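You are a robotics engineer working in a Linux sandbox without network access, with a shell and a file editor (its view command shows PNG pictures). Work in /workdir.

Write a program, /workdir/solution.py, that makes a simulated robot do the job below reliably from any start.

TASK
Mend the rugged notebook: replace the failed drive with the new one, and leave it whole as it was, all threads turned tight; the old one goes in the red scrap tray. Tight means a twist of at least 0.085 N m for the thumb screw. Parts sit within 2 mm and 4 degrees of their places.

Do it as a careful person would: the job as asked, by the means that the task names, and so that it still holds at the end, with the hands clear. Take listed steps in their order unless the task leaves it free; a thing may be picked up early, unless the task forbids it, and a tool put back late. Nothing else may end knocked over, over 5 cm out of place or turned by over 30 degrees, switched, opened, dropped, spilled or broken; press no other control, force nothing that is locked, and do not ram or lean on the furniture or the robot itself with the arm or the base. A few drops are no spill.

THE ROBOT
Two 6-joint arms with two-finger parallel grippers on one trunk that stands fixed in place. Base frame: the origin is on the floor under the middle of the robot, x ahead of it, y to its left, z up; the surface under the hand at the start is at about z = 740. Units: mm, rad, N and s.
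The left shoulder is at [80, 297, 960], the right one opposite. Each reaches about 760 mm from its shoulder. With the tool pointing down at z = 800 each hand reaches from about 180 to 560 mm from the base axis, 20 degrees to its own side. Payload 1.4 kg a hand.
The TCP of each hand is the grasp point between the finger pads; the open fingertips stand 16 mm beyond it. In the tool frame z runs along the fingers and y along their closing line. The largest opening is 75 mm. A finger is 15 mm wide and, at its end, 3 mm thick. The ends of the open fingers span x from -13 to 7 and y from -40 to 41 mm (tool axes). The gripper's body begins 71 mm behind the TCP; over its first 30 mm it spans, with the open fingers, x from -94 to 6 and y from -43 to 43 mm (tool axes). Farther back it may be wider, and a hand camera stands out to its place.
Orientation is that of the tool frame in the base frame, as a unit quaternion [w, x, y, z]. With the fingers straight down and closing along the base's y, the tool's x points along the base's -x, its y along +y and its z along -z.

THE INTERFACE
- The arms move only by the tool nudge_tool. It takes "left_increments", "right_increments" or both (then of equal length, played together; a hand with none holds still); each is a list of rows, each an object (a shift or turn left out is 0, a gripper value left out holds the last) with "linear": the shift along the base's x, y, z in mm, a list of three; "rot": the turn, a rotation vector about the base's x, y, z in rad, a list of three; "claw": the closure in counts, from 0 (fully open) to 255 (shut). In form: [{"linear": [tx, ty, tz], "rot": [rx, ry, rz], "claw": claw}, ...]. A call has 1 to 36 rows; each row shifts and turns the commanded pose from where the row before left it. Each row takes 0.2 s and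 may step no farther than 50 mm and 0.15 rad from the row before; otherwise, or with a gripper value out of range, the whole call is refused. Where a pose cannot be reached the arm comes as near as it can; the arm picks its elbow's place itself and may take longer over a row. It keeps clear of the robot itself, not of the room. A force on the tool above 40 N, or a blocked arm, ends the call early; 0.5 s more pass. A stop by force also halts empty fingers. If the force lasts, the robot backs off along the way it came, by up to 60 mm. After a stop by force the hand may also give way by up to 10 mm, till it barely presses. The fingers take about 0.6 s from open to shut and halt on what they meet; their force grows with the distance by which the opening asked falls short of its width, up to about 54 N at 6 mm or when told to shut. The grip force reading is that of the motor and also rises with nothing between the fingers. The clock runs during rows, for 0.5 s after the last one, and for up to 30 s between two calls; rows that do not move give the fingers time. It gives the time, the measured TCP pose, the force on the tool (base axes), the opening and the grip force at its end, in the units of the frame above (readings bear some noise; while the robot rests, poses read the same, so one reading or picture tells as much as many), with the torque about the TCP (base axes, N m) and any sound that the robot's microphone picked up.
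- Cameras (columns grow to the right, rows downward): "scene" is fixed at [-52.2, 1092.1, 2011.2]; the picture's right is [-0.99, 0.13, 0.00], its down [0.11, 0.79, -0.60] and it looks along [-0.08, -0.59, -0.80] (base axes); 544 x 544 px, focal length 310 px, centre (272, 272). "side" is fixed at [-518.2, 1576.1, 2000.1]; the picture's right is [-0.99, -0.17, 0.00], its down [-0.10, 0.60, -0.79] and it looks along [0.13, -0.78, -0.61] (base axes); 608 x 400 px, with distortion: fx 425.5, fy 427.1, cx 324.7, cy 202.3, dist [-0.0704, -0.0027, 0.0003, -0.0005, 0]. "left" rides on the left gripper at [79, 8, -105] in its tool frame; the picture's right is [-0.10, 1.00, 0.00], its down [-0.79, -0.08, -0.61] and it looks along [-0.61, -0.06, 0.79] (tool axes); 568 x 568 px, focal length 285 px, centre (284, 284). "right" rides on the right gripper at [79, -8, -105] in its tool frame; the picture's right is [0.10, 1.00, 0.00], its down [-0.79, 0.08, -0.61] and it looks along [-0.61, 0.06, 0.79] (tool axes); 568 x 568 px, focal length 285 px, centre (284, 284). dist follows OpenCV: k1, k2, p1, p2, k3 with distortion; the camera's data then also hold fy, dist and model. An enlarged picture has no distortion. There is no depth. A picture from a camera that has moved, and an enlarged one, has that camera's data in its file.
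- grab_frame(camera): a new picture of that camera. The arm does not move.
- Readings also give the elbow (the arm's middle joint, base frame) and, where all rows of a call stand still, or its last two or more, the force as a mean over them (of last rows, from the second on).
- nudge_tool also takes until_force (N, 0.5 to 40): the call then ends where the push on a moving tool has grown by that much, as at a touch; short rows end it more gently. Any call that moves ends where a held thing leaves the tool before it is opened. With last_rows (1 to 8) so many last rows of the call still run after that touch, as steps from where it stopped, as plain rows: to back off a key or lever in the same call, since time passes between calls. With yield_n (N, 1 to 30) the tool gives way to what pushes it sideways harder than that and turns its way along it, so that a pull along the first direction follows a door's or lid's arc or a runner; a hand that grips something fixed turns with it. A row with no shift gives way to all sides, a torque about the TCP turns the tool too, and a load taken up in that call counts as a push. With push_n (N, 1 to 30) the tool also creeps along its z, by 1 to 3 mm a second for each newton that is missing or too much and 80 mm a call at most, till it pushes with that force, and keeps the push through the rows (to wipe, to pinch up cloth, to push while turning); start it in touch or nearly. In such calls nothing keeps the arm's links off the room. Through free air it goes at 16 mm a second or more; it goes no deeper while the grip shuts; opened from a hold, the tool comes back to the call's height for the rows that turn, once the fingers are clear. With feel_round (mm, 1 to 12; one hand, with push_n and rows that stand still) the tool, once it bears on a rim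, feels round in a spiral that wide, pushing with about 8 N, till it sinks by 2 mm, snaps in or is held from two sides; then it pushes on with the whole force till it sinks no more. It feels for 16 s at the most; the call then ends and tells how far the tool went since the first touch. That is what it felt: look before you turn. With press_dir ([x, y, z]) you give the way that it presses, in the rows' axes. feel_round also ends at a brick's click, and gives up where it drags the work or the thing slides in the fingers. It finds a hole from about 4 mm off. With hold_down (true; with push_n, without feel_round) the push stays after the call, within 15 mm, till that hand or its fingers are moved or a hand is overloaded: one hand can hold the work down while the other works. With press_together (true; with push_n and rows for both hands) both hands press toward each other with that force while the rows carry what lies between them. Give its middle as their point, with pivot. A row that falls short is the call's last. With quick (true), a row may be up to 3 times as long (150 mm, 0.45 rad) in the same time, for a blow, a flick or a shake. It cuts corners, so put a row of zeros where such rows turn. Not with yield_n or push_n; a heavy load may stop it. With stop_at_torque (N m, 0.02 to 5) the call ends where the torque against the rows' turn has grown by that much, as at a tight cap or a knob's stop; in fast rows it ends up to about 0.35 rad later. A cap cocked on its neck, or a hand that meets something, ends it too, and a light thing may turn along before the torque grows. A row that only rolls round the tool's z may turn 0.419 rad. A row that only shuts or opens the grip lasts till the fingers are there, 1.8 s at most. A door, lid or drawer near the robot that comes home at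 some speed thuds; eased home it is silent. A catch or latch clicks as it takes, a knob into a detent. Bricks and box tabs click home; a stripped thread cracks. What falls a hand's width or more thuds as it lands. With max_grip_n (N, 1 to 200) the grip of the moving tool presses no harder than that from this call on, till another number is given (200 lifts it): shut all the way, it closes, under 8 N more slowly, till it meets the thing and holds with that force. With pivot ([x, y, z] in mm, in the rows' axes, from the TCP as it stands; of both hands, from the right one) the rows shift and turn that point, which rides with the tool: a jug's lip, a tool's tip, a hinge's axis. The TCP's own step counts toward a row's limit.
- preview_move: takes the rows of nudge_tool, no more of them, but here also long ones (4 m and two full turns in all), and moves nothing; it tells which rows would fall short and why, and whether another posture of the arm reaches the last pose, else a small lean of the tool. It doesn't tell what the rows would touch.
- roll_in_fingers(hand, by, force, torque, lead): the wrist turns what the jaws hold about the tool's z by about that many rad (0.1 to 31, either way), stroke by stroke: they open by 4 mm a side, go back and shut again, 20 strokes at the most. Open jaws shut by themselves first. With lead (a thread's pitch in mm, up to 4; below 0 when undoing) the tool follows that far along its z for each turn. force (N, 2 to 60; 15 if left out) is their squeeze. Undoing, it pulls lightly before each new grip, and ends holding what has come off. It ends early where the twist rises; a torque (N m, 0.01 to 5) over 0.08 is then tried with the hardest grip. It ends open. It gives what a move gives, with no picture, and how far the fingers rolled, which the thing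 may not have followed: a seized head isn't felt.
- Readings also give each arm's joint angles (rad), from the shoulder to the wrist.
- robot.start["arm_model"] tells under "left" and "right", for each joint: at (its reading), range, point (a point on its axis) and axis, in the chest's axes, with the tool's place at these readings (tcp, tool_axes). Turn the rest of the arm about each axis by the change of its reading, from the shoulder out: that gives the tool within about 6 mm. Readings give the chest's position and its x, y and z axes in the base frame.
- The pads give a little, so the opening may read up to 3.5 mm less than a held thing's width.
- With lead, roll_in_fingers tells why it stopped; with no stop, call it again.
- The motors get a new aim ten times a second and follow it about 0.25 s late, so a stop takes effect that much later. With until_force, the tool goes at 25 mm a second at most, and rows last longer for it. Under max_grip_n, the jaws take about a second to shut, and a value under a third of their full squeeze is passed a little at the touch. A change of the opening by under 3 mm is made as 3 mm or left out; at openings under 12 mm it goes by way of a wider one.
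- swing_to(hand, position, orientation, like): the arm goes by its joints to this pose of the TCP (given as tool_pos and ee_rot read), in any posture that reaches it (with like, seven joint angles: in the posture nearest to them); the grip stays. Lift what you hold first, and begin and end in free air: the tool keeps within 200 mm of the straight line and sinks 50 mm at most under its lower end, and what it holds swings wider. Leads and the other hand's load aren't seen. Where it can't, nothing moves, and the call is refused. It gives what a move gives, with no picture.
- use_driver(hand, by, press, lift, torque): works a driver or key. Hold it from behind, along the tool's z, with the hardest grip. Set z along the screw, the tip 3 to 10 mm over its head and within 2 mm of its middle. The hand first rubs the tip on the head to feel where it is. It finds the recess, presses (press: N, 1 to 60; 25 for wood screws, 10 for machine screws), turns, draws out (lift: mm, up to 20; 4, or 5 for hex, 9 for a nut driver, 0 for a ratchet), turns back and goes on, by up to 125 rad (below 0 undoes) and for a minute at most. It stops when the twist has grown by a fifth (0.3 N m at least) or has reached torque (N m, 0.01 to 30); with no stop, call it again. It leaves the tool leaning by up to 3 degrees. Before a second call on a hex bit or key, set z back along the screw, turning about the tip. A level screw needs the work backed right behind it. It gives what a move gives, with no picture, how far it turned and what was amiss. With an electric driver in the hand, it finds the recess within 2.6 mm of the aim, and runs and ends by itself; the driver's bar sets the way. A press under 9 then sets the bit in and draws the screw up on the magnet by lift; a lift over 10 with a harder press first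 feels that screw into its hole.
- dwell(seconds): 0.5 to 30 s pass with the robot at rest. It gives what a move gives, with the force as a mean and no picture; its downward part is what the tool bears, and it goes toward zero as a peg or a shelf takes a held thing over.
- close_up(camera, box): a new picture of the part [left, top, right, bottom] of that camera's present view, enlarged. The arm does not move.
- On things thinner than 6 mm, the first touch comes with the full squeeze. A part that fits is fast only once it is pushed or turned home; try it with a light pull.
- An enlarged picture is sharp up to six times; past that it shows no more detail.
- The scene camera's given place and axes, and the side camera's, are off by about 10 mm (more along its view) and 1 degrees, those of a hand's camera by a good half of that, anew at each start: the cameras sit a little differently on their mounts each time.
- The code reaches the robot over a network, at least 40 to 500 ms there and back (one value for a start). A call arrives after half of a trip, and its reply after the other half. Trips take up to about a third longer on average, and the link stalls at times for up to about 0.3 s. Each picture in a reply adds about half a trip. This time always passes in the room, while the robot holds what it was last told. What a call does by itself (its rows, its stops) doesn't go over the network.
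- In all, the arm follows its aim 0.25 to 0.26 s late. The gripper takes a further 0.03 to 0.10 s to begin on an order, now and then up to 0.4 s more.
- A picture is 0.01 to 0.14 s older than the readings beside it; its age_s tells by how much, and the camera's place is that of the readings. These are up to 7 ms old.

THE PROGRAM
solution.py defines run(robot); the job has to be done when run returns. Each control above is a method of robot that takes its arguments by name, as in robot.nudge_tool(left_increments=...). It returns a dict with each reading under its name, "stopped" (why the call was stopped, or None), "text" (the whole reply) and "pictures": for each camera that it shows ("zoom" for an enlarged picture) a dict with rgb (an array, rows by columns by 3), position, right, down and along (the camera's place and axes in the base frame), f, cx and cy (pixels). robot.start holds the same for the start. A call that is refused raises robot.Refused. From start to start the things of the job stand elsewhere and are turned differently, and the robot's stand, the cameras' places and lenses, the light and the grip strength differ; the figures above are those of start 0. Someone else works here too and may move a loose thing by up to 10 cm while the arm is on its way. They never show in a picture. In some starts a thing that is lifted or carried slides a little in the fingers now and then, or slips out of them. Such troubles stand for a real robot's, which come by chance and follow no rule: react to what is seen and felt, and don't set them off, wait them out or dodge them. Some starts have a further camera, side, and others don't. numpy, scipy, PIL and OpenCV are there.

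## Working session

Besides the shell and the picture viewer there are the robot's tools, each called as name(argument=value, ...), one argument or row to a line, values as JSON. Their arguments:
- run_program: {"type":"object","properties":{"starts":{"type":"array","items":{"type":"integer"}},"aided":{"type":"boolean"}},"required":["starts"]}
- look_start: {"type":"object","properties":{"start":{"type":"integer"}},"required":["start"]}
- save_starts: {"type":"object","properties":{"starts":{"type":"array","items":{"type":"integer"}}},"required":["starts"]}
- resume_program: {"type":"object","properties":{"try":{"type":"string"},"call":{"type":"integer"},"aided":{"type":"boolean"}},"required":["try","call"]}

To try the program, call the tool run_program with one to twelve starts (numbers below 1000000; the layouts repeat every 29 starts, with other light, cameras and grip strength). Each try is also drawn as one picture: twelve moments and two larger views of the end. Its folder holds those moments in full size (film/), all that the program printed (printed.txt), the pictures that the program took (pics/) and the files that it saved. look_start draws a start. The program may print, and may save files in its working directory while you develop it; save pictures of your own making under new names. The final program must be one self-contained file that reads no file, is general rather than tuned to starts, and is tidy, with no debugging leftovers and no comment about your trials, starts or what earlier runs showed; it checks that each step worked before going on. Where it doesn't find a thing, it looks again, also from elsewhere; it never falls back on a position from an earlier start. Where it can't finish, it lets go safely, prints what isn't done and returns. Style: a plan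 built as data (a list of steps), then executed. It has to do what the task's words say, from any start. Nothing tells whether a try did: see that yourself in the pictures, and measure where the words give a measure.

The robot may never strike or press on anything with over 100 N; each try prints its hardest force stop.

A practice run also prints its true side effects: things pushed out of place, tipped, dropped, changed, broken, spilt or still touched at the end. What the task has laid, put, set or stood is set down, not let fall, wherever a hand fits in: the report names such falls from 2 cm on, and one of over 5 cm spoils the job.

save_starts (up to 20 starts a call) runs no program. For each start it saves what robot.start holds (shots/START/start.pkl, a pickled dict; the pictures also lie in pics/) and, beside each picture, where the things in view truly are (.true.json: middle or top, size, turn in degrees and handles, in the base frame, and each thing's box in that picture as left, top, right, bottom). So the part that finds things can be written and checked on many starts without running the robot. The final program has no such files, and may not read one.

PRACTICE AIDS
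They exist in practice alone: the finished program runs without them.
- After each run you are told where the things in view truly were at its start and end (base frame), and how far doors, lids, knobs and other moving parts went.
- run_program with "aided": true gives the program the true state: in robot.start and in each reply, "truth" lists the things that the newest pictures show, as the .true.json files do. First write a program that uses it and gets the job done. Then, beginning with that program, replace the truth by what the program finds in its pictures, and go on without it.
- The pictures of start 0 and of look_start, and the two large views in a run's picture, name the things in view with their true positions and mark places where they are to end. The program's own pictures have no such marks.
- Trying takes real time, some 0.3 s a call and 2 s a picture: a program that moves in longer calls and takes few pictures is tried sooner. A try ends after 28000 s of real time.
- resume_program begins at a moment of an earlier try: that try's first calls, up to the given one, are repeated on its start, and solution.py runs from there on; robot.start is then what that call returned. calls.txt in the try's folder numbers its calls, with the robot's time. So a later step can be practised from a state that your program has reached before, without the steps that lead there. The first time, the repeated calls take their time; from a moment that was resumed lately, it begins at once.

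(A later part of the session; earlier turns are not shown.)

```bash
cd /workdir && cat src/head.py src/geom.py src/hand.py
```

```text
import re
from collections import namedtuple
from functools import cached_property
from itertools import product, takewhile

import cv2
import numpy as np
from numpy.linalg import inv, norm
from scipy import fft
from scipy.linalg import block_diag
from scipy.ndimage import map_coordinates
from scipy.optimize import least_squares
from scipy.spatial.transform import Rotation
# ---------------------------------------------------------------- poses (4 x 4 matrices; mm and rad)

def pose(position=(0, 0, 0), turn=(0, 0, 0)):
    T = np.eye(4)
    T[:3, :3] = cv2.Rodrigues(np.array(turn, float))[0]
    T[:3, 3] = position
    return T


def placed(x, y, z, yaw=0.0):
    return pose((x, y, z), (0, 0, yaw))


def yaw_of(T):
    return np.arctan2(T[1, 0] - T[0, 1], T[0, 0] + T[1, 1])


def apply(T, points):
    return np.asarray(points, float) @ T[:3, :3].T + T[:3, 3]


def gap(A, B):
    """The shift and the turn, in the base's axes, that lead from pose B to pose A."""
    return np.r_[A[:3, 3] - B[:3, 3], Rotation.from_matrix(A[:3, :3] @ B[:3, :3].T).as_rotvec()]


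def moved(T, step):
    """Pose T shifted, and turned about its own origin, in the base's axes."""
    step = np.r_[step, np.zeros(6 - len(step))]
    return pose(T[:3, 3] + step[:3], step[3:]) @ pose(-T[:3, 3]) @ T


def raised(T, height):
    return moved(T, (0, 0, height))


def stepped(T, step):
    """Pose T shifted and turned in its own axes."""
    return T @ pose(step[:3], step[3:])


def pointing(position, yaw, tilt):
    """A tool pose: fingers down, then tilted about their closing line away from the camera, then turned by yaw."""
    return placed(*position, yaw) @ pose(turn=(0, np.pi - tilt, 0))


def eased(count):
    """Shares of a way, one for each row, that begin and end gently."""
    t = np.arange(1, count + 1) / count
    return t * t * (3 - 2 * t)


def carried(T):
    """The step, in its own axes, of a frame that rides at pose T on another, for each step of that other."""
    back = T[:3, :3].T
    return np.block([[back, -back @ np.cross(np.eye(3), T[:3, 3])], [0 * back, back]])
# ---------------------------------------------------------------- an arm with soft joints, and where its tool truly is

JOINTS = [0, 1, 3, 4, 5, 6]
STIFFNESS = np.array([80e3, 80e3, 80e3, 10e3, 10e3, 10e3])      # N mm a rad
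FRICTION = np.array([5.5, 13, 11, 7, 5, 7]) * 1e-3              # rad by which a joint trails its aim
TREMOR = np.repeat([0.7, 0.0025], 3)                            # by how much the tool lands elsewhere each time
BACKLASH = np.array([2.9, 0.4, 0.4, 0.4, 1.0, 1.0]) * 1e-3      # rad by which a link trails its motor
COARSE = np.array([True, True, True, False, False, False])      # joints that can't make fine steps
# The error of the readings: of each joint, of the tool's mount, and a field that varies smoothly with the posture.
WAVES = np.random.default_rng(1).normal(size=(16, 6)) / [1.5, 0.5, 0.6, 1, 2, 3]
ERROR_SPREAD = np.r_[np.full(6, 0.02), 3, 3, 3, 0.03, 0.03, 0.05, 5, 5, 5, 0.03, 0.03, 0.02, np.tile(np.repeat([0.75, 0.0018], 3), 32)]
ERROR_DRIFT = np.r_[np.full(6, 0.0005), np.repeat([0.25, 0.0012], 3), np.zeros(len(ERROR_SPREAD) - 12)]
OPEN = 75.0
TRUNK = 186.0, 862.0        # the hand has to stay so far ahead, or else so high, to be clear of the robot's body
HULL = np.array([*product((6, -94), (43, -43), (-71, -101)), *product((66, 92), (20, -20), (-92, -118))])


class Trouble(Exception):
    """A step can't be done."""


def require(fact, complaint):
    if not fact:
        raise Trouble(complaint)


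class Hand:
    """One arm. Its poses are the true ones, which an error model, fed by the pictures, gets from the readings."""

    def __init__(self, robot, name):
        start, model = robot.start, robot.start["arm_model"][name]
        chest = np.array(start["chest position"])
        self.robot, self.name, self.side = robot, name, 1 if name == "left" else -1
        self.zero, self.limits = np.array(model["at"])[JOINTS], np.array(model["range"])[JOINTS]
        self.limits = np.clip(self.limits + [0.03, -0.03], [[-9], [-9], [0.48], [-9], [-9], [-9]], 9)
        self.points, axes = np.array(model["point"])[JOINTS] + chest, np.array(model["axis"])[JOINTS]
        self.axes = axes / norm(axes, axis=1, keepdims=True)
        self.home = pose(model["tcp"] + chest, Rotation.from_matrix(np.array(model["tool_axes"]).T).as_rotvec())
        self.error, self.wander = 0 * ERROR_SPREAD, ERROR_SPREAD ** 2
        self.friction, self.weight = FRICTION, 0.0
        self.lag_doubt = np.diag(np.r_[8 * TREMOR, 0.3 * FRICTION, 0] ** 2)     # of the aim, the friction and the weight
        self.play, self.other, self.heard = np.zeros(6), None, ""
        self.motors = np.array(start[name + "_joint angles"])[JOINTS]
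        self.read(start)
        self.aim = self.read_pose
        self.mount = inv(self.read_pose) @ camera_pose(start["pictures"][name])

    # -- kinematics

    def nominal(self, q):
        """The tool's pose at these joint angles by the arm's model, and how it changes with them."""
        T, axes, points = np.eye(4), np.empty((6, 3)), np.empty((6, 3))
        for k, angle in enumerate(q - self.zero):
            axes[k], points[k] = T[:3, :3] @ self.axes[k], apply(T, self.points[k])
            joint = pose(turn=self.axes[k] * angle)
            joint[:3, 3] = self.points[k] - joint[:3, :3] @ self.points[k]
            T = T @ joint
        T = T @ self.home
        return T, np.r_[np.cross(axes, T[:3, 3] - points).T, axes.T]

    def true(self, q):
        T, J = self.nominal(q + self.error[:6])
        return stepped(moved(T, waves(q) @ self.error[12:].reshape(-1, 6)), self.error[6:12]), J

    @property
    def links(self):
        return self.motors + self.play

    @property
    def pose(self):
        return self.true(self.links)[0]

    def bearing(self, T):
        return np.arctan2(*(T[1::-1, 3] - self.points[0, 1::-1]))

    def solve(self, T, q=None):
        """The joint angles that come nearest to pose T, and by how much (mm) they miss it."""
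        if q is None:
            bearing = self.bearing(T)
            roll = (np.arctan2(-T[0, 1], T[1, 1]) - bearing + np.pi) % (2 * np.pi) - np.pi
            q = np.array([-bearing, 0.6, 1.5, 0.6, np.pi / 2, roll])
        weights = np.array([1, 1, 1, 200, 200, 200])
        for _ in range(40):
            now, J = self.true(q)
            miss, J = gap(T, now) * weights, J * weights[:, None]
            free = np.ones(6, bool)
            for _ in range(2):
                step = np.linalg.solve((J * free).T @ (J * free) + 25 * np.eye(6), (J * free).T @ miss)
                free &= np.clip(q + step, *self.limits.T) != q
            before, q = q, np.clip(q + step * min(1, 0.3 / (np.abs(step).max() + 1e-12)), *self.limits.T)
            if np.abs(q - before).max() < 3e-5:
                break
        return q, norm(miss)

    def sway(self):
        """How the tool's pose, in its own axes, follows the error."""
        T, J = self.true(self.links)
        back = np.kron(np.eye(2), T[:3, :3].T)
        return np.hstack([back @ J, np.eye(6), np.kron(waves(self.links), back)])

    # -- moving

    def read(self, reply):
        w, x, y, z = reply[self.name + "_ee_rot"]
        self.read_pose = pose(reply[self.name + "_tool_pos"], Rotation.from_quat([x, y, z, w]).as_rotvec())
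        q = np.array(reply[self.name + "_joint angles"])[JOINTS]
        T, J = self.nominal(q)
        q = q + J[:3].T @ np.linalg.solve(J[:3] @ J[:3].T + 1e4 * np.eye(3), gap(self.read_pose, T)[:3])
        travel = q - self.motors
        self.motors, self.play = q, np.clip(self.play - travel, -BACKLASH, BACKLASH)
        self.wander = self.wander + ERROR_DRIFT ** 2 * min(0.05 + 2 * np.abs(travel).max(), 1)
        spread = FRICTION ** 2 * min(np.abs(travel[:3]).max(), 1)
        drift = np.diag((0.3 + 0.5 * np.abs(travel).max()) * TREMOR) ** 2 + 0.03 * J * spread @ J.T
        self.lag_doubt[:12, :12] += block_diag(drift, np.diag(0.005 * spread))
        self.opening = reply[self.name + "_opening"]
        self.force = np.array(reply.get(self.name + "_mean force", reply[self.name + "_contact_force"]))
        self.torque = np.array(reply[self.name + "_torque"])

    def drive(self, path, pushes=None, opening=None, still=0, **options):
        """Sets the jaws, then plays joint angles, one set a row, led by what friction and the downward pushes take."""
        rows, aims, way, last = [], [self.aim], np.zeros(6), self.links
        if opening is not None:
            rows, aims = [{"claw": int(np.clip(255 * (1 - opening / OPEN), 0, 255))}] * 2, aims * 3
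        for k, q in enumerate(path):
            moving = np.abs(q - last) > 1e-3
            way, last = np.where(moving, np.sign(q - last), way), np.where(moving, q, last)
            motors = q + np.where(way, way * BACKLASH, -self.play)
            push = np.broadcast_to(0 if pushes is None else pushes, len(path))[k] - self.weight
            lead = way * self.friction - push * self.nominal(q)[1][2] / STIFFNESS
            step = gap(self.nominal(motors + lead)[0], aims[-1])
            count = int(max(norm(step[:3]) / 48, norm(step[3:]) / 0.145) / (3 if options.get("quick") else 1)) + 1
            rows += [{"linear": list(step[:3] / count), "rot": list(step[3:] / count)}] * count
            aims += [moved(aims[-1], step * (n + 1) / count) for n in range(count)]
        rows += [{"linear": [0, 0, 0]}] * still
        aims += aims[-1:] * still
        for first in range(0, len(rows), 36):
            reply = self.robot.nudge_tool(**{self.name + "_increments": rows[first:first + 36]}, **options)
            self.read(reply)
            self.aim, self.heard = aims[first:first + 37][-1], self.heard + reply.get("heard", "")
            short = [float(mm) for mm in re.findall(r"short by ([\d.]+\d) mm", reply["text"])]
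            if short:
                self.lag_doubt[:6, :6] += np.diag(10 * TREMOR) ** 2
            if reply["stopped"] or max(short, default=0) > 4:
                for hand in (self, self.other):
                    hand.read(reply)
                    hand.aim = hand.read_pose
                    hand.lag_doubt[:6, :6] += np.diag(10 * TREMOR) ** 2
                raise Trouble(reply["stopped"] or f"the {self.name} hand has fallen short")
        if pushes is None and way.any():
            self.adapt(motors - self.motors, way)

    def adapt(self, shortfall, way):
        """Learns from a move through free air where the arm's aim is, and how friction and weight make it trail that."""
        J, moving = self.nominal(self.motors)[1], way != 0
        slopes, shortfall = np.c_[-inv(J), np.diag(way), J[2] / STIFFNESS][moving], shortfall[moving]
        spread = slopes @ self.lag_doubt @ slopes.T + slopes[:, :6] * TREMOR ** 2 @ slopes[:, :6].T
        spread += np.diag(0.15 * FRICTION[moving]) ** 2
        SHORT.append((Spy.n, self.name, shortfall @ inv(spread) @ shortfall, way, J[:, moving] @ shortfall, self.friction, self.weight))
        if shortfall @ inv(spread) @ shortfall > 80:
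            note("blocked", shortfall * 1e3)
            self.lag_doubt[:6, :6] += np.diag(8 * TREMOR) ** 2
            return
        gain = self.lag_doubt @ slopes.T @ inv(spread)
        step, self.lag_doubt = gain @ shortfall, self.lag_doubt - gain @ spread @ gain.T
        self.aim, self.weight = moved(self.aim, step[:6]), self.weight + step[12]
        self.friction = np.clip(self.friction + step[6:12], 0.5 * FRICTION, 2 * FRICTION)

    def track(self, poses):
        path = [self.links]
        for T in poses:
            path.append(self.solve(T, path[-1])[0])
        return path[1:]

    def line(self, T, speed, start=None):
        """Joint angles along the straight way to pose T, at about this speed (mm a second)."""
        start = self.pose if start is None else start
        step = gap(T, start)
        count = int(np.ceil(max(norm(step[:3]), 250 * norm(step[3:])) / (0.2 * speed))) + 1
        return self.track(moved(start, step * share) for share in eased(count))

    def travel(self, *poses, speed=120, opening=None):
        """Goes through free air from pose to pose: straight with the TCP, and turning the way that the wrist can."""
        path = [self.links]
        for T in poses:
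            begin, (end, miss) = path[-1], self.solve(T)
            require(miss < 8, f"the {self.name} hand doesn't reach that far")
            start, goal = self.true(begin)[0][:3, 3], T[:3, 3]
            for share in eased(int(max(norm(goal - start), 200 * np.abs(end - begin).max()) / (0.2 * speed)) + 3):
                q = begin + share * (end - begin)
                between = self.true(q)[0]
                between[:3, 3] = start + share * (goal - start)
                between[0, 3] += max(intrusion(between), 0)
                path.append(self.solve(between, q)[0])
        self.drive(path[1:], opening=opening, still=2)

    def settle(self, T, within=0.7, span=30.0, point=(0, 0, 0), way=(0, 0, 1), tries=8):
        """Corrects in free air till a point of the tool, and a level thing of this span round it, are in line with pose T."""
        weights = block_diag(np.eye(3) - 0.75 * np.outer(way, way) / np.dot(way, way), 0.15 * span + 10, 0.15 * span + 10, span)
        for attempt in range(tries + 1):
            now, J = self.true(self.links)
            miss = weights @ gap(T @ pose(point), now @ pose(point))
            if norm(miss) < within or attempt == tries:
                return norm(miss)
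            J[:3] += np.cross(J[3:].T, now[:3, :3] @ point).T
            J = weights @ J
            step = np.linalg.solve(J.T @ J + np.diag(np.where(COARSE, 1e9, 400)), J.T @ miss)
            if norm(miss - J @ step) > 0.7 * within:
                step = np.linalg.solve(J.T @ J + 400 * np.eye(6), J.T @ miss)
            self.drive([self.links + step], still=2)

    def arrive(self, T, within):
        """Makes up for it where the last move has ended short of pose T."""
        for _ in range(2):
            if norm(gap(T, self.pose)[:3]) > within:
                note("   short", gap(self.pose, T)[:3], self.force)
                self.drive(self.line(T, 40), still=2)

    def sweep(self, point):
        """How a point of the tool moves for each rad of the shoulder."""
        T, J = self.true(self.links)
        return J[:3, 1] + np.cross(J[3:, 1], T[:3, :3] @ point)

    def dip(self, depth, point):
        """Lowers a point of the tool by the shoulder alone, so that the other joints add no error to its course."""
        turn = -depth / self.sweep(point)[2] * np.eye(6)[1]
        self.drive([self.links + share * turn for share in eased(4)], 0, still=2)

    def press(self, T, force, speed=20, opening=None, start=0):
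        """Goes straight to pose T, where it is to meet something, and bears down on that: from one force to another."""
        path = self.line(T, speed, max(self.pose, raised(T, 2), key=lambda begin: begin[2, 3]))
        forces = np.linspace(start, force, int(abs(force - start) / 3) + 2)[1:]
        self.drive(path + path[-1:] * len(forces), [start] * len(path) + list(forces), opening, still=2)

    def expect_load(self, doubt):
        """Forgets the weight that the hand has borne, and allows for one of about so many N."""
        self.weight, self.lag_doubt = 0.0, block_diag(self.lag_doubt[:12, :12], doubt ** 2)

    def jaws(self, opening, grip=200):
        """Sets the jaws; eases off first, or their jolt would let the arm slip on."""
        self.drive([self.links], 0)
        self.drive([], opening=opening, still=1, max_grip_n=grip)

    def reaches(self, T):
        """Whether pose T is in reach with some to spare, and the hand and its camera are clear of the trunk there."""
        if intrusion(T) > 0:
            return False
        q, miss = self.solve(T)
        return miss < 0.3 and q[2] > 0.58


def waves(q):
    return np.r_[1, np.cos(WAVES @ q), np.sin(WAVES @ q)]


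def intrusion(T):
    """By how many mm a hand at pose T is too near to the robot's body."""
    x, _, z = apply(T, HULL).T
    return (TRUNK[0] - x - np.clip(4 * (z - TRUNK[1]), 0, 70)).max()


def camera_pose(picture):
    axes = np.array([picture["right"], picture["down"], picture["along"]]).T
    return pose(picture["position"], Rotation.from_matrix(axes).as_rotvec())
```

```bash
cd /workdir && cat src/model.py src/vision.py
```

```text
# ---------------------------------------------------------------- the things, as boxes

BENCH = 740.0
MAT, ALLOY, DARK, BLACK = (70, 107, 140), (125, 130, 138), (58, 60, 60), (40, 42, 43)
WHITE, CREAM, YELLOW, WOOD, RED = (200, 200, 198), (212, 202, 158), (215, 185, 45), (150, 120, 88), (165, 45, 42)
STEEL, BEIGE, BRASS, COPPER = (175, 175, 175), (150, 138, 125), (180, 145, 75), (185, 105, 62)
BOARD, GREEN, BLUE = (56, 78, 105), (52, 108, 64), (58, 108, 180)
SOFT, SHARP, ROUND = 0, 1, 2
SIDES = (1, -1)
HOLES = {"left screw": -40, "right screw": 0, "inner screw": 40}      # where along the block each screw waits


def box(x, y, z, colour, edges=SHARP):
    """A number for x or y stands for plus and minus it; one for z for a flat label."""
    x, y = (span if np.ndim(span) else (-span, span) for span in (x, y))
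    return [*sorted(x), *sorted(y), *(z if np.ndim(z) else (z, z + 0.002)), *colour, edges]


def disc(x, y, radius, z, colour):
    return box((x - radius, x + radius), (y - radius, y + radius), z, colour, ROUND)


def frame(inner, outer, z, colour):
    """Four walls between two rectangles, each given by its half sides."""
    return [wall for s in SIDES for wall in (box(outer[0], (s * inner[1], s * outer[1]), z, colour),
                                             box((s * inner[0], s * outer[0]), inner[1], z, colour))]


def corners(inner, outer, begin, z, colour):
    """Four angles between two rectangles."""
    return [wall for a, b in product(SIDES, SIDES) for wall in (
        box((a * begin[0], a * outer[0]), (b * inner[1], b * outer[1]), z, colour),
        box((a * inner[0], a * outer[0]), (b * begin[1], b * inner[1]), z, colour))]


def shifted(boxes, offset):
    return np.array(boxes, float) + np.r_[np.repeat(offset, 2), np.zeros(4)]


def drive(body, label):
    return [box(34.1, (-48.6, 46), (0, 9.6), body), box(34.1, (46, 50), (0, 9.6), YELLOW),
            box(2.6, 11, (9.6, 20.4), BLUE), box((8, 26.2), (-37, 33.1), 9.6, label),
            box((-28.5, -5.3), (-37, 33.1), 9.6, WHITE)]


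SHAPES = {name: np.array(boxes, float) for name, boxes in {
    "bench": [box(2000, 2000, (-20, 0), MAT, SOFT)],
    "notebook": [
        *shifted(frame((62.5, 119.5), (66, 130), (6, 46), ALLOY), (26, 0, 0)),
        *(box(107, (s * 130, s * 145), (6, 46), ALLOY) for s in SIDES),
        *(box(x, 130, (6, 46), ALLOY) for x in ((92, 107), (-45.1, -39.7), (-107, -100))),
        *(box((-100, -45.1), (s * 107.1, s * 130), (6, 46), ALLOY) for s in SIDES),
        box((-100, -45.1), 107.1, (6, 27.3), DARK), box((90.7, 104.4), (37, 83.5), 46, CREAM),
        *(box((a * 90.5, a * 109.5), (b * 128.5, b * 147.5), (6, 56), BLACK, SOFT) for a, b in product(SIDES, SIDES)),
        *(box((x - 8, x + 8), (s * 145, s * 145.01), (26, 34), BLACK) for x in (-40, -10, 25, 55) for s in SIDES),
        box((107, 330), (-170, 250), (0, 7), ALLOY, SOFT), box(121, 159, (0, 6), BLACK, SOFT),
        *(box((a * 80, a * 121), (b * 118, b * 160), (6, 14), WOOD, SOFT) for a, b in product(SIDES, SIDES)),
        *shifted(frame((57.5, 114.1), (62.5, 119.5), (6, 43.1), BLACK), (26, 0, 0)),
        box((-32, 84), (-4.5, 115), (6, 21.6), BOARD), box((-32, 84), (-115, -4.5), (6, 21.6), ALLOY),
        box((47.3, 79.6), (7.2, 76), (25.6 - 1, 25.6), GREEN), box((57.7, 68.8), (16.3, 69.9), 25.6, WHITE),
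        box((14.3, 36.1), (35.9, 62), (21.6, 16), COPPER), box((23, 31), (38, 110), (24, 28), COPPER, SOFT),
        box((-28.1, 18.2), (64.8, 111), (21.6, 31.6), ALLOY), disc(-5, 87.9, 20.8, 31.6, DARK),
        *(disc(76, s * 88, 5.9, (21.6, 43.1), BRASS) for s in SIDES), disc(26, 8, 5.9, (21.6, 30.7), BRASS),
        *shifted([*corners((36.6, 50.9), (38.4, 53.6), (21, 37.5), (21.6, 27.3), BLACK),
                  box(21, (50.9, 53.6), (21.6, 26.1), YELLOW)], (26, -60, 0))],
    "cover": [
        box(61.2, 118, (0, 3.6), DARK), box((-37.4, -15.1), (-99.8, -43.8), 3.6, WHITE),
        box(5.8, 31.6, (3.6, 12.1), BLACK),
        *(box((-49.5, -13.5), (y, y + 2), 3.6, (32, 33, 34)) for y in np.arange(62, 94, 4.5)),
        *(disc(50, s * 88, radius, z, colour) for s in SIDES for radius, z, colour in ((9, 3.6, BEIGE), (3.2, 3.6 + 0.01, BLACK)))],
    "battery": [
        box(26, 104.8, (0, 26.2), DARK), box(23.2, 102.2, (26.2, 28.4), DARK),
        box(7.1, 60, 28.4, YELLOW),
        *(box((26, 46), (s * 36.1, s * 53.9), (18.3, 22), DARK) for s in SIDES)],
    "caddy": [
        *(box((s * 26.8, s * 38.5), (-49.1, 49.1), (11, 12.2), ALLOY) for s in SIDES),
        *(box(26.8, y, (11, 12.2), ALLOY) for y in ((-49.1, -29.8), (37.9, 49.1))),
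        *(box((s * 36.5, s * 38.5), 37.5, (0, 11), ALLOY) for s in SIDES),
        *(box((s * 29, s * 36.9), 45.9, 12.2, DARK) for s in SIDES),
        box(8.1, (49.1, 77), (11, 12.2), ALLOY), box(10.9, (-41.9, -36.9), (12.2, 21), BLUE)],
    "old drive": drive(DARK, RED),
    "new drive": drive((160, 165, 172), GREEN),
    "tray": [*frame((52.7, 72.2), (55.3, 74.4), (0, 20.4), RED), box(52, 72, (0, 4), RED, SOFT)],
    "block": [box(20, 60, (0, 16), WOOD)],
    **{name: [disc(0, 0, 6.9, (0, 8.1), STEEL), disc(0, 0, 2, (-8, 0), STEEL)] for name in HOLES},
}.items()}
SEATS = {"cover": placed(26, 0, 43), "battery": placed(-72.1, 0, 28), "caddy": placed(26, -60, 21),
         "old drive": placed(26, -60, 21), "new drive": placed(26, -60, 21), "inner screw": placed(26, 8, 21 + 12.2),
         "left screw": placed(76, 88, 43 + 3.6), "right screw": placed(76, -88, 43 + 3.6)}


def gripper(opening):
    """The corners of the convex pieces of the gripper, in the tool's frame."""
    tip = [(x, y, z) for x, wide, z in ((7, 3.5, 17), (-7, 3.5, 17), (7, 8, -15), (-34, 8, -15)) for y in (0, wide)]
    root = tip[4:] + [(7, 0, -70), (-80, 0, -70), (7, 38, -66), (7, 38, -72)]
    fingers = [(np.array(piece) + [0, opening / 2, 0]) * [1, side, 1] for piece in (tip, root) for side in SIDES]
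    return fingers + [np.array(list(product((7, -94), (55, -55), (-65, -130))), float)]
# ---------------------------------------------------------------- seeing: models of boxes fitted to a picture's edges

SIDE_SHADE = 0.6    # how light a side is beside a top
EDGE_RISE = 0.09    # the least relative rise that counts as an edge
PIXEL_DOUBT = 2.0


class View:
    """A picture of a hand camera: its lens, its pixels, and what the gripper hides."""

    def __init__(self, picture):
        self.f, self.centre = picture["f"], np.array([picture["cx"], picture["cy"]]) - 0.5
        self.rgb = cv2.GaussianBlur(np.asarray(picture["rgb"], np.float32), (0, 0), 0.7)
        self.size = np.array(self.rgb.shape[1::-1])
        self.hidden = np.zeros(self.rgb.shape[:2], np.uint8)

    def pixels(self, points):
        return points[..., :2] / np.maximum(points[..., 2:], 1) * self.f + self.centre

    def rays(self, pixels):
        return np.concatenate([(pixels - self.centre) / self.f, np.ones_like(pixels[..., :1])], -1)

    @cached_property
    def slope(self):
        """Which way each colour rises at each pixel; about as long at faint edges as at strong ones."""
        smooth = np.log(cv2.GaussianBlur(self.rgb, (0, 0), 1.3) + 12)
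        slope = np.stack([cv2.Sobel(smooth, cv2.CV_32F, 1, 0), cv2.Sobel(smooth, cv2.CV_32F, 0, 1)], -1) / 8
        slope[self.hidden > 0], slope[[0, -1]], slope[:, [0, -1]] = 0, 0, 0
        return slope / (np.sqrt((slope ** 2).sum((2, 3), keepdims=True)) + 0.045)

    def hide(self, points, margin=4):
        hull = cv2.convexHull(np.clip(self.pixels(points), -5000, 5000).astype(np.int32))
        cv2.fillConvexPoly(self.hidden, hull, 1)
        cv2.polylines(self.hidden, [hull], True, 1, 2 * margin)

    def shows(self, pixels, margin=4):
        inside = ((pixels > margin) & (pixels < self.size - 1 - margin)).all(-1)
        at = np.clip(pixels, 0, self.size - 1).astype(int)
        return inside & (self.hidden[at[..., 1], at[..., 0]] == 0)

    def colours(self, pixels):
        at = [pixels[..., 1], pixels[..., 0]]
        return np.stack([map_coordinates(self.rgb[..., k], at, order=1, mode="nearest") for k in range(3)], -1)


def cast(rays, scene):
    """Depth and colour of what each ray from the camera meets first. scene: pairs of solids and their pose."""
    depth, colour = np.full(len(rays), 1e5), np.full((len(rays), 3), np.nan)
    for solids, T in scene:
        origin, ways = -T[:3, 3] @ T[:3, :3], T[:3, :3].T @ rays.T + 1e-9
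        for solid in solids:
            a, b = (solid[0:6:2] - origin)[:, None] / ways, (solid[1:6:2] - origin)[:, None] / ways
            enter, leave = np.minimum(a, b), np.maximum(a, b)
            if solid[9] == ROUND:
                off, square = origin[:2] - (solid[0:4:2] + solid[1:4:2]) / 2, (ways[:2] ** 2).sum(0)
                nearest = -off @ ways[:2] / square
                half = np.sqrt(np.maximum(nearest ** 2 - (off @ off - (solid[1] - solid[0]) ** 2 / 4) / square, 0))
                enter[:2], leave[:2] = nearest - half, nearest + half
            near = enter.max(0)
            hit = np.flatnonzero((near < leave.min(0)) & (near > 0) & (near < depth))
            depth[hit] = near[hit]
            colour[hit] = solid[6:9] * np.where(enter[2, hit] == near[hit], 1, SIDE_SHADE)[:, None]
    return depth, colour


def edge_points(solids, spacing=3.0):
    """Rows of points along the solids' sharp edges: the place, the edge's direction and the solid's number."""
    rows = []
    for number, solid in enumerate(solids):
        span, lines = solid[:6].reshape(3, 2), []
        if solid[9] == ROUND:
            radius = (solid[1] - solid[0]) / 2
            angles = np.linspace(0, 2 * np.pi, int(12 * radius / spacing), endpoint=False)
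            out = np.c_[np.cos(angles), np.sin(angles), 0 * angles]
            lines = [np.c_[[*span[:2].mean(1), z] + radius * out, np.cross((0, 0, 1), out)] for z in span[2]]
        for axis in range(3 * int(solid[9] == SHARP)):
            (low, high), one, two = span[axis], (axis + 1) % 3, (axis + 2) % 3
            count = max(int((high - low) / spacing), 2)
            for u, v in product(span[one], span[two]) if high - low >= 3 else ():
                lines.append(np.zeros((count, 6)))
                lines[-1][:, [one, two, 3 + axis]] = u, v, 1
                lines[-1][:, axis] = np.linspace(low, high, 2 * count + 1)[1::2]
        rows += [np.c_[line, np.full(len(line), number)] for line in lines if np.ptp(span[2]) > 0.6 or line[0, 2] == span[2, 1]]
    return np.concatenate(rows + [np.empty((0, 7))])


def flanks(solids, T):
    """Rows like those of edge_points, along the outlines that round solids at pose T show to the camera."""
    rows = [np.empty((0, 7))]
    for number in np.flatnonzero((solids[:, 9] == ROUND) & (solids[:, 5] - solids[:, 4] > 3)):
        span = solids[number, :6].reshape(3, 2)
        middle, radius = span[:2].mean(1), np.ptp(span[0]) / 2
        x, y = inv(T)[:2, 3] - middle
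        for angle in np.arctan2(y, x) + np.multiply(SIDES, np.arccos(min(radius / np.hypot(x, y), 1))):
            place = middle + radius * np.array([np.cos(angle), np.sin(angle)])
            rows.append([(*place, z, 0, 0, 1, number) for z in np.linspace(*span[2], 13)[1::2]])
    return np.concatenate(rows)


class Edges:
    """The edge points of a thing that a picture should show, with the change of colour across each."""

    def __init__(self, view, rows, T, scene):
        self.view, self.points, self.ways, self.owners = view, rows[:, :3], rows[:, 3:6], rows[:, 6]
        at = apply(T, self.points)
        self.keep((at[:, 2] > 20) & view.shows(view.pixels(at)))
        at, pixels, across = self.project(T)
        offsets = np.array([-2.0, -0.1, 0.1, 2.0])[:, None, None]
        depth, colour = cast(view.rays(pixels + offsets * across).reshape(-1, 3), scene)
        depth, colour = depth.reshape(4, -1), np.log(colour.reshape(4, -1, 3))
        near, far = colour[2] - colour[1], colour[3] - colour[0]
        contrast = norm(near, axis=1)
        keep = (np.abs(depth[1:3].min(0) - at[:, 2]) < 1.2) & (contrast > 0.4) & (norm(far - near, axis=1) < 0.42 * contrast)
        self.change, self.weights = near[keep] / contrast[keep, None], np.minimum(contrast[keep] / 1.4, 1)
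        self.keep(keep)

    def keep(self, which):
        self.points, self.ways, self.owners = self.points[which], self.ways[which], self.owners[which]

    def project(self, T):
        """The points in the camera's frame, their pixels, and the directions across their edges."""
        at = apply(T, self.points)
        pixels = self.view.pixels(at)
        along = self.view.pixels(at + self.ways @ T[:3, :3].T * 0.1) - pixels
        return at, pixels, along[:, ::-1] * [1, -1] / (norm(along, axis=1, keepdims=True) + 1e-9)

    def misses(self, T, reach):
        """How many pixels each point lies off the picture's edge (nan: none), and how a step of T would change that."""
        at, pixels, across = self.project(T)
        steps = np.arange(-reach - 1.5, reach + 1.51, 0.5)
        spots, along = pixels[:, None] + steps[:, None] * across[:, None], across[:, None, ::-1] * [1, -1]
        profile = sum(self.view.colours(spots + k * along) for k in (-1.5, 0, 1.5)) / 3
        rise = ((profile[:, 3:] - profile[:, :-3]) / (profile.mean(1, keepdims=True) + 12) * self.change[:, None]).sum(2)
        steps = (steps[3:] - 0.75)[1:-1]
        before, peak, after = rise[:, :-2], rise[:, 1:-1], rise[:, 2:]
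        merit = np.where((peak >= before) & (peak > after) & (peak > EDGE_RISE),
                         np.minimum(peak, 0.5) * np.exp(-0.5 * (steps / reach) ** 2), 0)
        best = np.arange(len(pixels)), merit.argmax(1)
        fraction = 0.25 * (before[best] - after[best]) / np.minimum(before[best] + after[best] - 2 * peak[best], -1e-9)
        miss = np.where((merit[best] > 0) & self.view.shows(pixels, 2), steps[best[1]] + fraction, np.nan)
        return miss, self.slopes(T)

    def slopes(self, T):
        at, _, across = self.project(T)
        pull = np.c_[across, -(across * at[:, :2]).sum(1) / at[:, 2]] * self.view.f / at[:, 2:] @ T[:3, :3]
        return np.hstack([pull, np.cross(self.points, pull)])


def search(view, group, T, doubt):
    """The step of pose T, within its doubt, at which the picture best meets the edges of things that ride on T."""
    points = np.concatenate([apply(on, edges.points) for edges, on in group])
    wanted = np.concatenate([edges.change[:, :, None] * edges.project(T @ on)[2][:, None, :] for edges, on in group])
    points, wanted = (rows[::max(len(rows) // 200, 1)] for rows in (points, wanted))
    chance, root = np.random.default_rng(0), np.linalg.cholesky(doubt + 1e-10 * np.eye(6))
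    best = np.zeros((1, 6))
    for width, count, kept in ((1.2, 2000, 40), (0.5, 2000, 20), (0.3, 1200, 10), (0.15, 800, 4), (0.07, 400, 1)):
        tried = np.r_[best, best[chance.integers(len(best), size=count)] + width * chance.normal(size=(count, 6))]
        steps = tried @ root.T
        at = points @ Rotation.from_rotvec(steps[:, 3:]).as_matrix().transpose(0, 2, 1) + steps[:, None, :3]
        at = np.clip(np.round(view.pixels(apply(T, at))), 0, view.size - 1).astype(int)
        score = (np.maximum((view.slope[at[..., 1], at[..., 0]] * wanted).sum((2, 3)), 0) ** 2).mean(1)
        best = tried[np.argsort(0.001 * (tried ** 2).sum(1) - score)[:kept]]
    return root @ best[0]


def hues(rgb):
    """Colours on a scale of ratios, on which their hue counts for more than their brightness."""
    logs = np.log(rgb + 20)
    return 3 * logs - 2 * logs.mean(-1, keepdims=True)


def match(view, camera, boxes, plane, within):
    """Likely poses (score, pose) of a thing that stands on a plane, near its origin, in a picture from this camera pose."""
    cell = np.clip(np.ptp(boxes[:, :4]) / 45, 0.7, 5)
    radius = int(np.abs(boxes[:, :4]).max() * 1.3 / cell) + 3
    span = 2 * int(within / cell) + 1
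    cells = cell * (np.arange(span + 2 * radius) - span // 2 - radius)
    points = apply(inv(camera) @ plane, np.dstack([*np.meshgrid(cells, cells), np.full((len(cells),) * 2, np.median(boxes[:, 5]))]))
    pixels = view.pixels(points)
    seen = view.shows(pixels, 1) & (points[..., 2] > 20)
    picture = hues(cv2.remap(view.rgb, pixels.astype(np.float32), None, cv2.INTER_LINEAR))
    sketch, inside = np.full((2 * radius + 1, 2 * radius + 1, 3), MAT, np.float32), np.zeros((2 * radius + 1,) * 2, np.float32)
    for box in boxes[np.argsort(boxes[:, 5], kind="stable")]:
        x0, x1, y0, y1 = np.round(box[:4] / cell + radius + 0.5).astype(int)
        sketch[y0:y1, x0:x1], inside[y0:y1, x0:x1] = box[6:9], 1
    sketch, inside = hues(cv2.GaussianBlur(sketch, (0, 0), 0.8)), cv2.dilate(inside, np.ones((5, 5)))
    layers = [seen.astype(np.float32), *(picture[..., k] * seen for k in range(3)), (picture ** 2).sum(2) * seen]
    size = (fft.next_fast_len(len(cells)),) * 2
    spectra, found = [fft.rfft2(layer, size) for layer in layers], []
    for yaw in np.radians(np.arange(-180, 180, 6)):
        turn = cv2.getRotationMatrix2D((radius, radius), -np.degrees(yaw), 1)
        mask, shape = (cv2.warpAffine(image, turn, inside.shape, borderMode=cv2.BORDER_REPLICATE) for image in (inside, sketch))
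        kernels = [np.conj(fft.rfft2(kernel, size)) for kernel in
                   (mask, *(shape[..., k] * mask for k in range(3)), (shape ** 2).sum(2) * mask)]

        def total(*pairs):
            return fft.irfft2(sum(spectra[a] * kernels[b] for a, b in pairs), size)[:span, :span]

        count = np.maximum(total((0, 0)), 1)
        ours, theirs = (np.array([total(pair[::way]) for pair in ((1, 0), (2, 0), (3, 0))]) for way in (1, -1))
        shared = total((1, 1), (2, 2), (3, 3)) - (ours * theirs).sum(0) / count
        spreads = (total((4, 0)) - (ours ** 2).sum(0) / count) + (total((0, 4)) - (theirs ** 2).sum(0) / count)
        score = 2 * shared / (spreads + 0.02 * mask.sum()) * np.minimum(count / mask.sum() / 0.7, 1)
        row, column = np.unravel_index(score.argmax(), score.shape)
        found.append((score.max(), plane @ placed(cells[column + radius], cells[row + radius], 0, yaw)))
    distinct = []
    for score, guess in sorted(found, key=lambda pair: -pair[0]):
        if all(norm(gap(guess, other) * [1, 1, 1, 1, 1, 60]) > 25 for _, other in distinct):
            distinct.append((score, guess))
    return distinct[:4]


def fingertips(view):
    """The pixels of the two fingertips, which stand dark before a light ground; none if they don't."""
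    grey = cv2.GaussianBlur(view.rgb.mean(2), (0, 0), 1.0)
    dark, light = np.percentile(grey[int(0.6 * len(grey)):], 15), np.percentile(grey[len(grey) // 3:len(grey) // 2], 70)
    count, labels, stats, _ = cv2.connectedComponentsWithStats((grey < (dark + light) / 2).astype(np.uint8))
    rooted = [k for k in range(1, count) if stats[k, 1] + stats[k, 3] == len(grey) and stats[k, 4] > 2000]
    fingers = np.isin(labels, rooted)
    tops = np.where(fingers.any(0), fingers.argmax(0), len(grey))
    tips = []
    for _ in range(2):
        column = tops.argmin()
        row, reach = tops[column], int(view.f / 16)
        if not 8 < row < 0.7 * len(grey):
            return []
        left = max(column - reach // 3, 0)
        patch = grey[row - 4:row + 5, left:column + reach // 3]
        cover = np.clip((np.median(patch[0]) - patch) / (np.median(patch[0]) - patch.min()), 0, 1)
        cover[cover < 0.15] = 0
        tips.append([left + cover.sum(0) @ np.arange(cover.shape[1]) / cover.sum(), row + 4.5 - np.sort(cover.sum(0))[-3:].mean()])
        tops[max(column - 2 * reach, 0):column + 2 * reach] = len(grey)
    return np.array(sorted(tips))
```

```bash
cd /workdir && cat src/world.py
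```

```text
# ---------------------------------------------------------------- what is known of the hands and the things

FLAT = np.array([1, 1, 0, 0, 0, 1])
CELL = 4.0      # mm from point to point of the map of the bench
MET = 0.4       # the least share of a thing's edges that a picture has to bear out
SEATED = (0.8, 0.8, 0.3, 0.003, 0.003, 0.008)       # the spread of a part's pose in its seat
BASES = ("notebook", "tray", "block", "cover")

Site = namedtuple("Site", "base at")


class Part:
    def __init__(self, name, boxes, slot):
        self.name, self.boxes, self.rows, self.slot = name, boxes, edge_points(boxes), slot
        self.at = None                          # its pose: in the tool's frame while a hand holds it
        self.hand, self.base = None, None       # what holds it, or what it rests on
        self.origin, self.goal = None, None     # the sites that it is being taken from and to
        self.body = boxes[boxes[:, 1] < 150] if name == "notebook" else boxes
        self.corners = np.array(list(product(*((self.body[:, k].min(), self.body[:, k + 1].max()) for k in (0, 2)), [0])))

    @property
    def pose(self):
        return self.hand.pose @ self.at if self.hand else self.at

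    @property
    def hidden(self):
        """The fingers leave too little of a screw to be seen."""
        return self.hand and self.name in HOLES

    def covers(self, points, margin=0):
        local = apply(inv(self.at), points)
        return ((local > self.corners[0] - margin) & (local < self.corners[-1] + margin))[..., :2].all(-1)

    def nears(self, points):
        """Whether any of these points is too low over it, or too near beside it."""
        local = apply(inv(self.at), points)[:, None]
        return ((local > self.boxes[:, 0:6:2] - [18, 18, 99]) & (local < self.boxes[:, 1:6:2] + [18, 18, 9])).all(-1).any()


class World:
    """The hands' errors and the things' poses, with one joint doubt (covariance) that each picture narrows."""

    def __init__(self, robot):
        self.robot = robot
        self.hands = self.left, self.right = Hand(robot, "left"), Hand(robot, "right")
        self.left.other, self.right.other = self.right, self.left
        count = len(ERROR_SPREAD)
        self.slots = {hand: slice(count * k, count * (k + 1)) for k, hand in enumerate(self.hands)}
        self.parts = {name: Part(name, boxes, slice(2 * count + 6 * k, 2 * count + 6 * k + 6))
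                      for k, (name, boxes) in enumerate(SHAPES.items())}
        self.size = 2 * count + 6 * len(SHAPES)
        self.doubt = np.zeros((self.size, self.size))
        self.bench, self.notebook = self.parts["bench"], self.parts["notebook"]
        self.bench.at = placed(0, 0, BENCH)

    def own(self, part):
        return np.eye(6, self.size, part.slot.start)

    def riding(self, hand, T):
        """How a frame at pose T in the tool's follows the errors."""
        return carried(T) @ hand.sway() @ np.eye(len(hand.error), self.size, self.slots[hand].start)

    def relative(self, part, hand):
        """A thing's pose in the tool's frame, and how that follows the errors."""
        if part.hand:
            return part.at, self.own(part)
        T = inv(hand.pose) @ part.at
        return T, self.own(part) - self.riding(hand, T)

    def age(self):
        for hand, slot in self.slots.items():
            self.doubt[slot, slot] += np.diag(hand.wander)
            hand.wander = 0 * hand.wander

    def define(self, part, T, follows, spread, holder):
        """Gives a thing a new pose, whose error follows the others' and has a spread of its own."""
        self.age()
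        change = np.eye(self.size)
        change[part.slot] = follows
        self.doubt = change @ self.doubt @ change.T
        self.doubt[part.slot, part.slot] += np.diag(np.square(spread))
        part.at, part.hand, part.base = (T, holder, None) if holder in self.hands else (T, None, holder)

    def seat(self, part, site, spread=SEATED):
        """Takes a thing to be at a site."""
        self.define(part, site.base.at @ site.at, carried(site.at) @ self.own(site.base), spread, site.base)

    def attach(self, part, hand):
        part.origin = Site(part.base, inv(part.base.at) @ part.at)
        self.define(part, *self.relative(part, hand), (1.0, 1.0, 1.0, 0.015, 0.015, 0.015), hand)

    def rest(self, part, base, height):
        """A held thing now rests on another."""
        T = inv(base.at) @ part.pose
        T = placed(*T[:2, 3], height, yaw_of(T))
        follows = np.where(FLAT[:, None], self.own(part) + self.riding(part.hand, part.at), carried(T) @ self.own(base))
        self.define(part, base.at @ T, follows, (1.5, 1.5, 0.3, 0.003, 0.003, 0.02), base)

    def suppose(self, part, T, hand, askew):
        """Puts a thing at pose T, as this hand's picture suggests: known beside the hand, not by itself."""
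        base = next((other for other in map(self.parts.get, BASES) if other.base and other.covers(T[:3, 3])
                     and other is not part and T[2, 3] > other.at[2, 3] + 2), self.bench)
        follows = self.riding(hand, inv(hand.pose) @ T) * (1 if askew else FLAT[:, None])
        self.define(part, T, follows, (5, 5, 8, 0.12, 0.12, 0.06) if askew else (4, 4, 0.2, 0.002, 0.002, 0.05), base)

    def loosen(self, part, shift):
        """Allows for a thing, with all that rests on it, to have moved by about so many mm."""
        follows = np.zeros((self.size, 6))
        for other in self.parts.values():
            if other.at is not None and part in (other, other.base):
                follows[other.slot] = carried(inv(part.at) @ other.at)
        spread = shift * np.repeat([1, 1 / np.abs(part.corners).max()], 3) * (1 if part.hand else 0.1 + 0.9 * FLAT)
        self.doubt = self.doubt + follows * spread ** 2 @ follows.T

    def shift(self, step):
        for hand, slot in self.slots.items():
            hand.error = hand.error + step[slot]
        for part in self.parts.values():
            if part.at is not None:
                part.at = stepped(part.at, step[part.slot])

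    def snapshot(self):
        self.age()
        return (self.doubt.copy(), [hand.error for hand in self.hands],
                [(part.at, part.hand, part.base) for part in self.parts.values()])

    def restore(self, snapshot):
        self.doubt = snapshot[0].copy()
        for hand, error in zip(self.hands, snapshot[1]):
            hand.error = error
        for part, state in zip(self.parts.values(), snapshot[2]):
            part.at, part.hand, part.base = state

    # -- pictures

    def view(self, hand):
        view = View(self.robot.grab_frame(camera=hand.name)["pictures"][hand.name])
        for piece in gripper(hand.opening):
            view.hide(apply(inv(hand.mount), piece), 4)
        for piece in gripper(hand.other.opening):
            piece = apply(inv(hand.pose @ hand.mount) @ hand.other.pose, piece)
            if piece[:, 2].min() > 10:
                view.hide(piece, 12)
        return view

    def outline(self, hand, view, without=()):
        """The edges that this hand's picture should show, thing by thing."""
        poses = {part: inv(hand.pose @ hand.mount) @ part.pose for part in self.parts.values() if part.at is not None}
        scene = [(part.boxes, T) for part, T in poses.items()]
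        edges = {part: Edges(view, np.r_[part.rows, flanks(part.boxes, T)], T, scene) for part, T in poses.items()
                 if part not in without and part.hand is not hand.other and not part.hidden}
        return {part: these for part, these in edges.items() if len(these.points) >= 12}

    def fit(self, hand, view, without=()):
        """Fits hand and things to the picture; gives for each thing in view the share of its edges that are met."""
        self.age()
        total, unsure, camera = np.zeros(self.size), self.doubt, inv(hand.mount)
        outline = self.outline(hand, view, without)
        groups = {part: [(outline[other], inv(part.at) @ other.at) for other in outline if part in (other, other.base)]
                  for part in outline}
        for part in sorted(groups, key=lambda part: -sum(len(edges.points) for edges, _ in groups[part])):
            T, follows = self.relative(part, hand)
            slopes = np.vstack([edges.slopes(camera @ T @ on) @ carried(on) for edges, on in groups[part]])
            doubt, knowledge = follows @ unsure @ follows.T, 10 * slopes.T @ slopes / len(slopes)
            if np.trace(knowledge @ doubt) > 40:
                gain = heed(unsure, follows, knowledge) @ knowledge
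                step, unsure = gain @ search(view, groups[part], camera @ T, doubt), unsure - gain @ (follows @ unsure)
                self.shift(step)
                total += step
        for reaches in ((5, 4, 3), (2, 2)):
            outline = self.outline(hand, view, without)
            if not outline:
                return {}
            for reach in reaches:
                poses, follows = zip(*(self.relative(part, hand) for part in outline))
                misses, slopes = zip(*(edges.misses(camera @ T, reach) for edges, T in zip(outline.values(), poses)))
                found, follows = np.isfinite(np.concatenate(misses)), np.vstack(follows)
                miss, slope, step = np.concatenate(misses)[found], block_diag(*slopes)[found], np.zeros(self.size)
                for width in (reach, reach / 2, reach / 4):
                    weighted = slope.T / (1 + ((miss - slope @ (follows @ step)) / max(width, 0.5)) ** 2) ** 2 / PIXEL_DOUBT ** 2
                    gain = heed(self.doubt, follows, weighted @ slope)
                    step = gain @ (weighted @ (miss + slope @ (follows @ total))) - total
                self.shift(step)
                total += step
        doubt = self.doubt - gain @ (weighted @ slope) @ (follows @ self.doubt)
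        self.doubt = (doubt + doubt.T) / 2
        return {part: share_met(np.abs(miss - slope @ own) < 1.2, slope[:, :2], outline[part].weights)
                for part, miss, slope, own in zip(outline, misses, slopes, (follows @ step).reshape(-1, 6))}

    def look(self, hand, *needed):
        """Narrows the doubt by a new picture; gives those of the needed things that aren't where they should be."""
        view = self.view(hand)
        for part in self.parts.values():
            if part.hand is hand:
                self.loosen(part, 0.5)
        before = self.snapshot()
        met = self.fit(hand, view)
        note("look", met)
        astray = [part for part in met if met[part] < MET and (part in needed or part.hand)]
        if astray:
            self.restore(before)
            hand.wander = (10 * ERROR_DRIFT) ** 2
            for part in astray:
                self.loosen(part, 3)
            loosened = self.snapshot()
            again = self.fit(hand, view)
            note("  loosened", again)
            if all(again.get(part, 0) > MET + 0.1 for part in astray):
                met, before = again, loosened
        astray = [part for part in met if met[part] < MET]
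        if astray:
            self.restore(before)
            met = self.fit(hand, view, astray)
            note("  without", met)
        return [part for part in needed if met.get(part, 0) < MET and not part.hidden]

    def spot(self, part, hand, place, within, levels, poses=()):
        """Looks for a thing near a place: level at one of these heights, or else askew; tells whether it is there."""
        view, before, best = self.view(hand), self.snapshot(), (MET + 0.15, None)
        riders = {other: inv(part.at) @ other.at for other in self.parts.values() if other.base is part}
        sketch = np.vstack([part.body, *(shifted(other.boxes, T[:3, 3]) for other, T in riders.items())])
        guesses = [(1, T) for T in poses]
        for level in levels:
            guesses += match(view, hand.pose @ hand.mount, sketch, placed(*place[:2], level), within)
        for score, T in guesses:
            self.suppose(part, T, hand, len(levels) > 1)
            for other, on in riders.items():
                self.seat(other, Site(part, on))
            met = self.fit(hand, view)
            note("guess", part.name, score, T[:3, 3], yaw_of(T), met, gap(part.at, T) * DEG)
            best = max(best, (min(met.get(part, 0), 2 * score), self.snapshot()), key=lambda pair: pair[0])
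            self.restore(before)
        self.restore(best[1] or before)
        return best[1] is not None

    def bare(self, hand, view):
        """A grid of points on the bench, square with the notebook, and which of them this picture shows as bare mat."""
        cells = np.arange(-600.0, 600.0, CELL)
        points = apply(self.notebook.at, np.dstack([*np.meshgrid(cells, cells), np.zeros((len(cells),) * 2)]))
        at = apply(inv(hand.pose @ hand.mount), points)
        colours = np.log(view.colours(view.pixels(at)) + 8)
        bare = view.shows(view.pixels(at)) & (at[..., 2] > 20) & (colours[..., 2] - colours[..., 0] > 0.22)
        for part in self.parts.values():
            if part.base is not None:
                bare &= ~part.covers(points)
        return points, bare.astype(np.uint8)


def heed(doubt, follows, knowledge):
    """How all errors answer to evidence on a few quantities that follow them, given how much it tells of those."""
    shared = doubt @ follows.T
    return shared @ inv(np.eye(len(follows)) + knowledge @ follows @ shared)


def share_met(met, slopes, weights):
    """The share of a thing's edge points that are met, among those that tell of the direction that fits worst."""
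    slopes = slopes * weights[:, None] / (norm(slopes, axis=1, keepdims=True) + 0.3)
    overall = 6 * np.average(met, weights=weights ** 2) * np.eye(2)
    shares = np.linalg.solve(slopes.T @ slopes + 6 * np.eye(2), slopes.T * met @ slopes + overall)
    return np.linalg.eigvals(shares).real.min()
```

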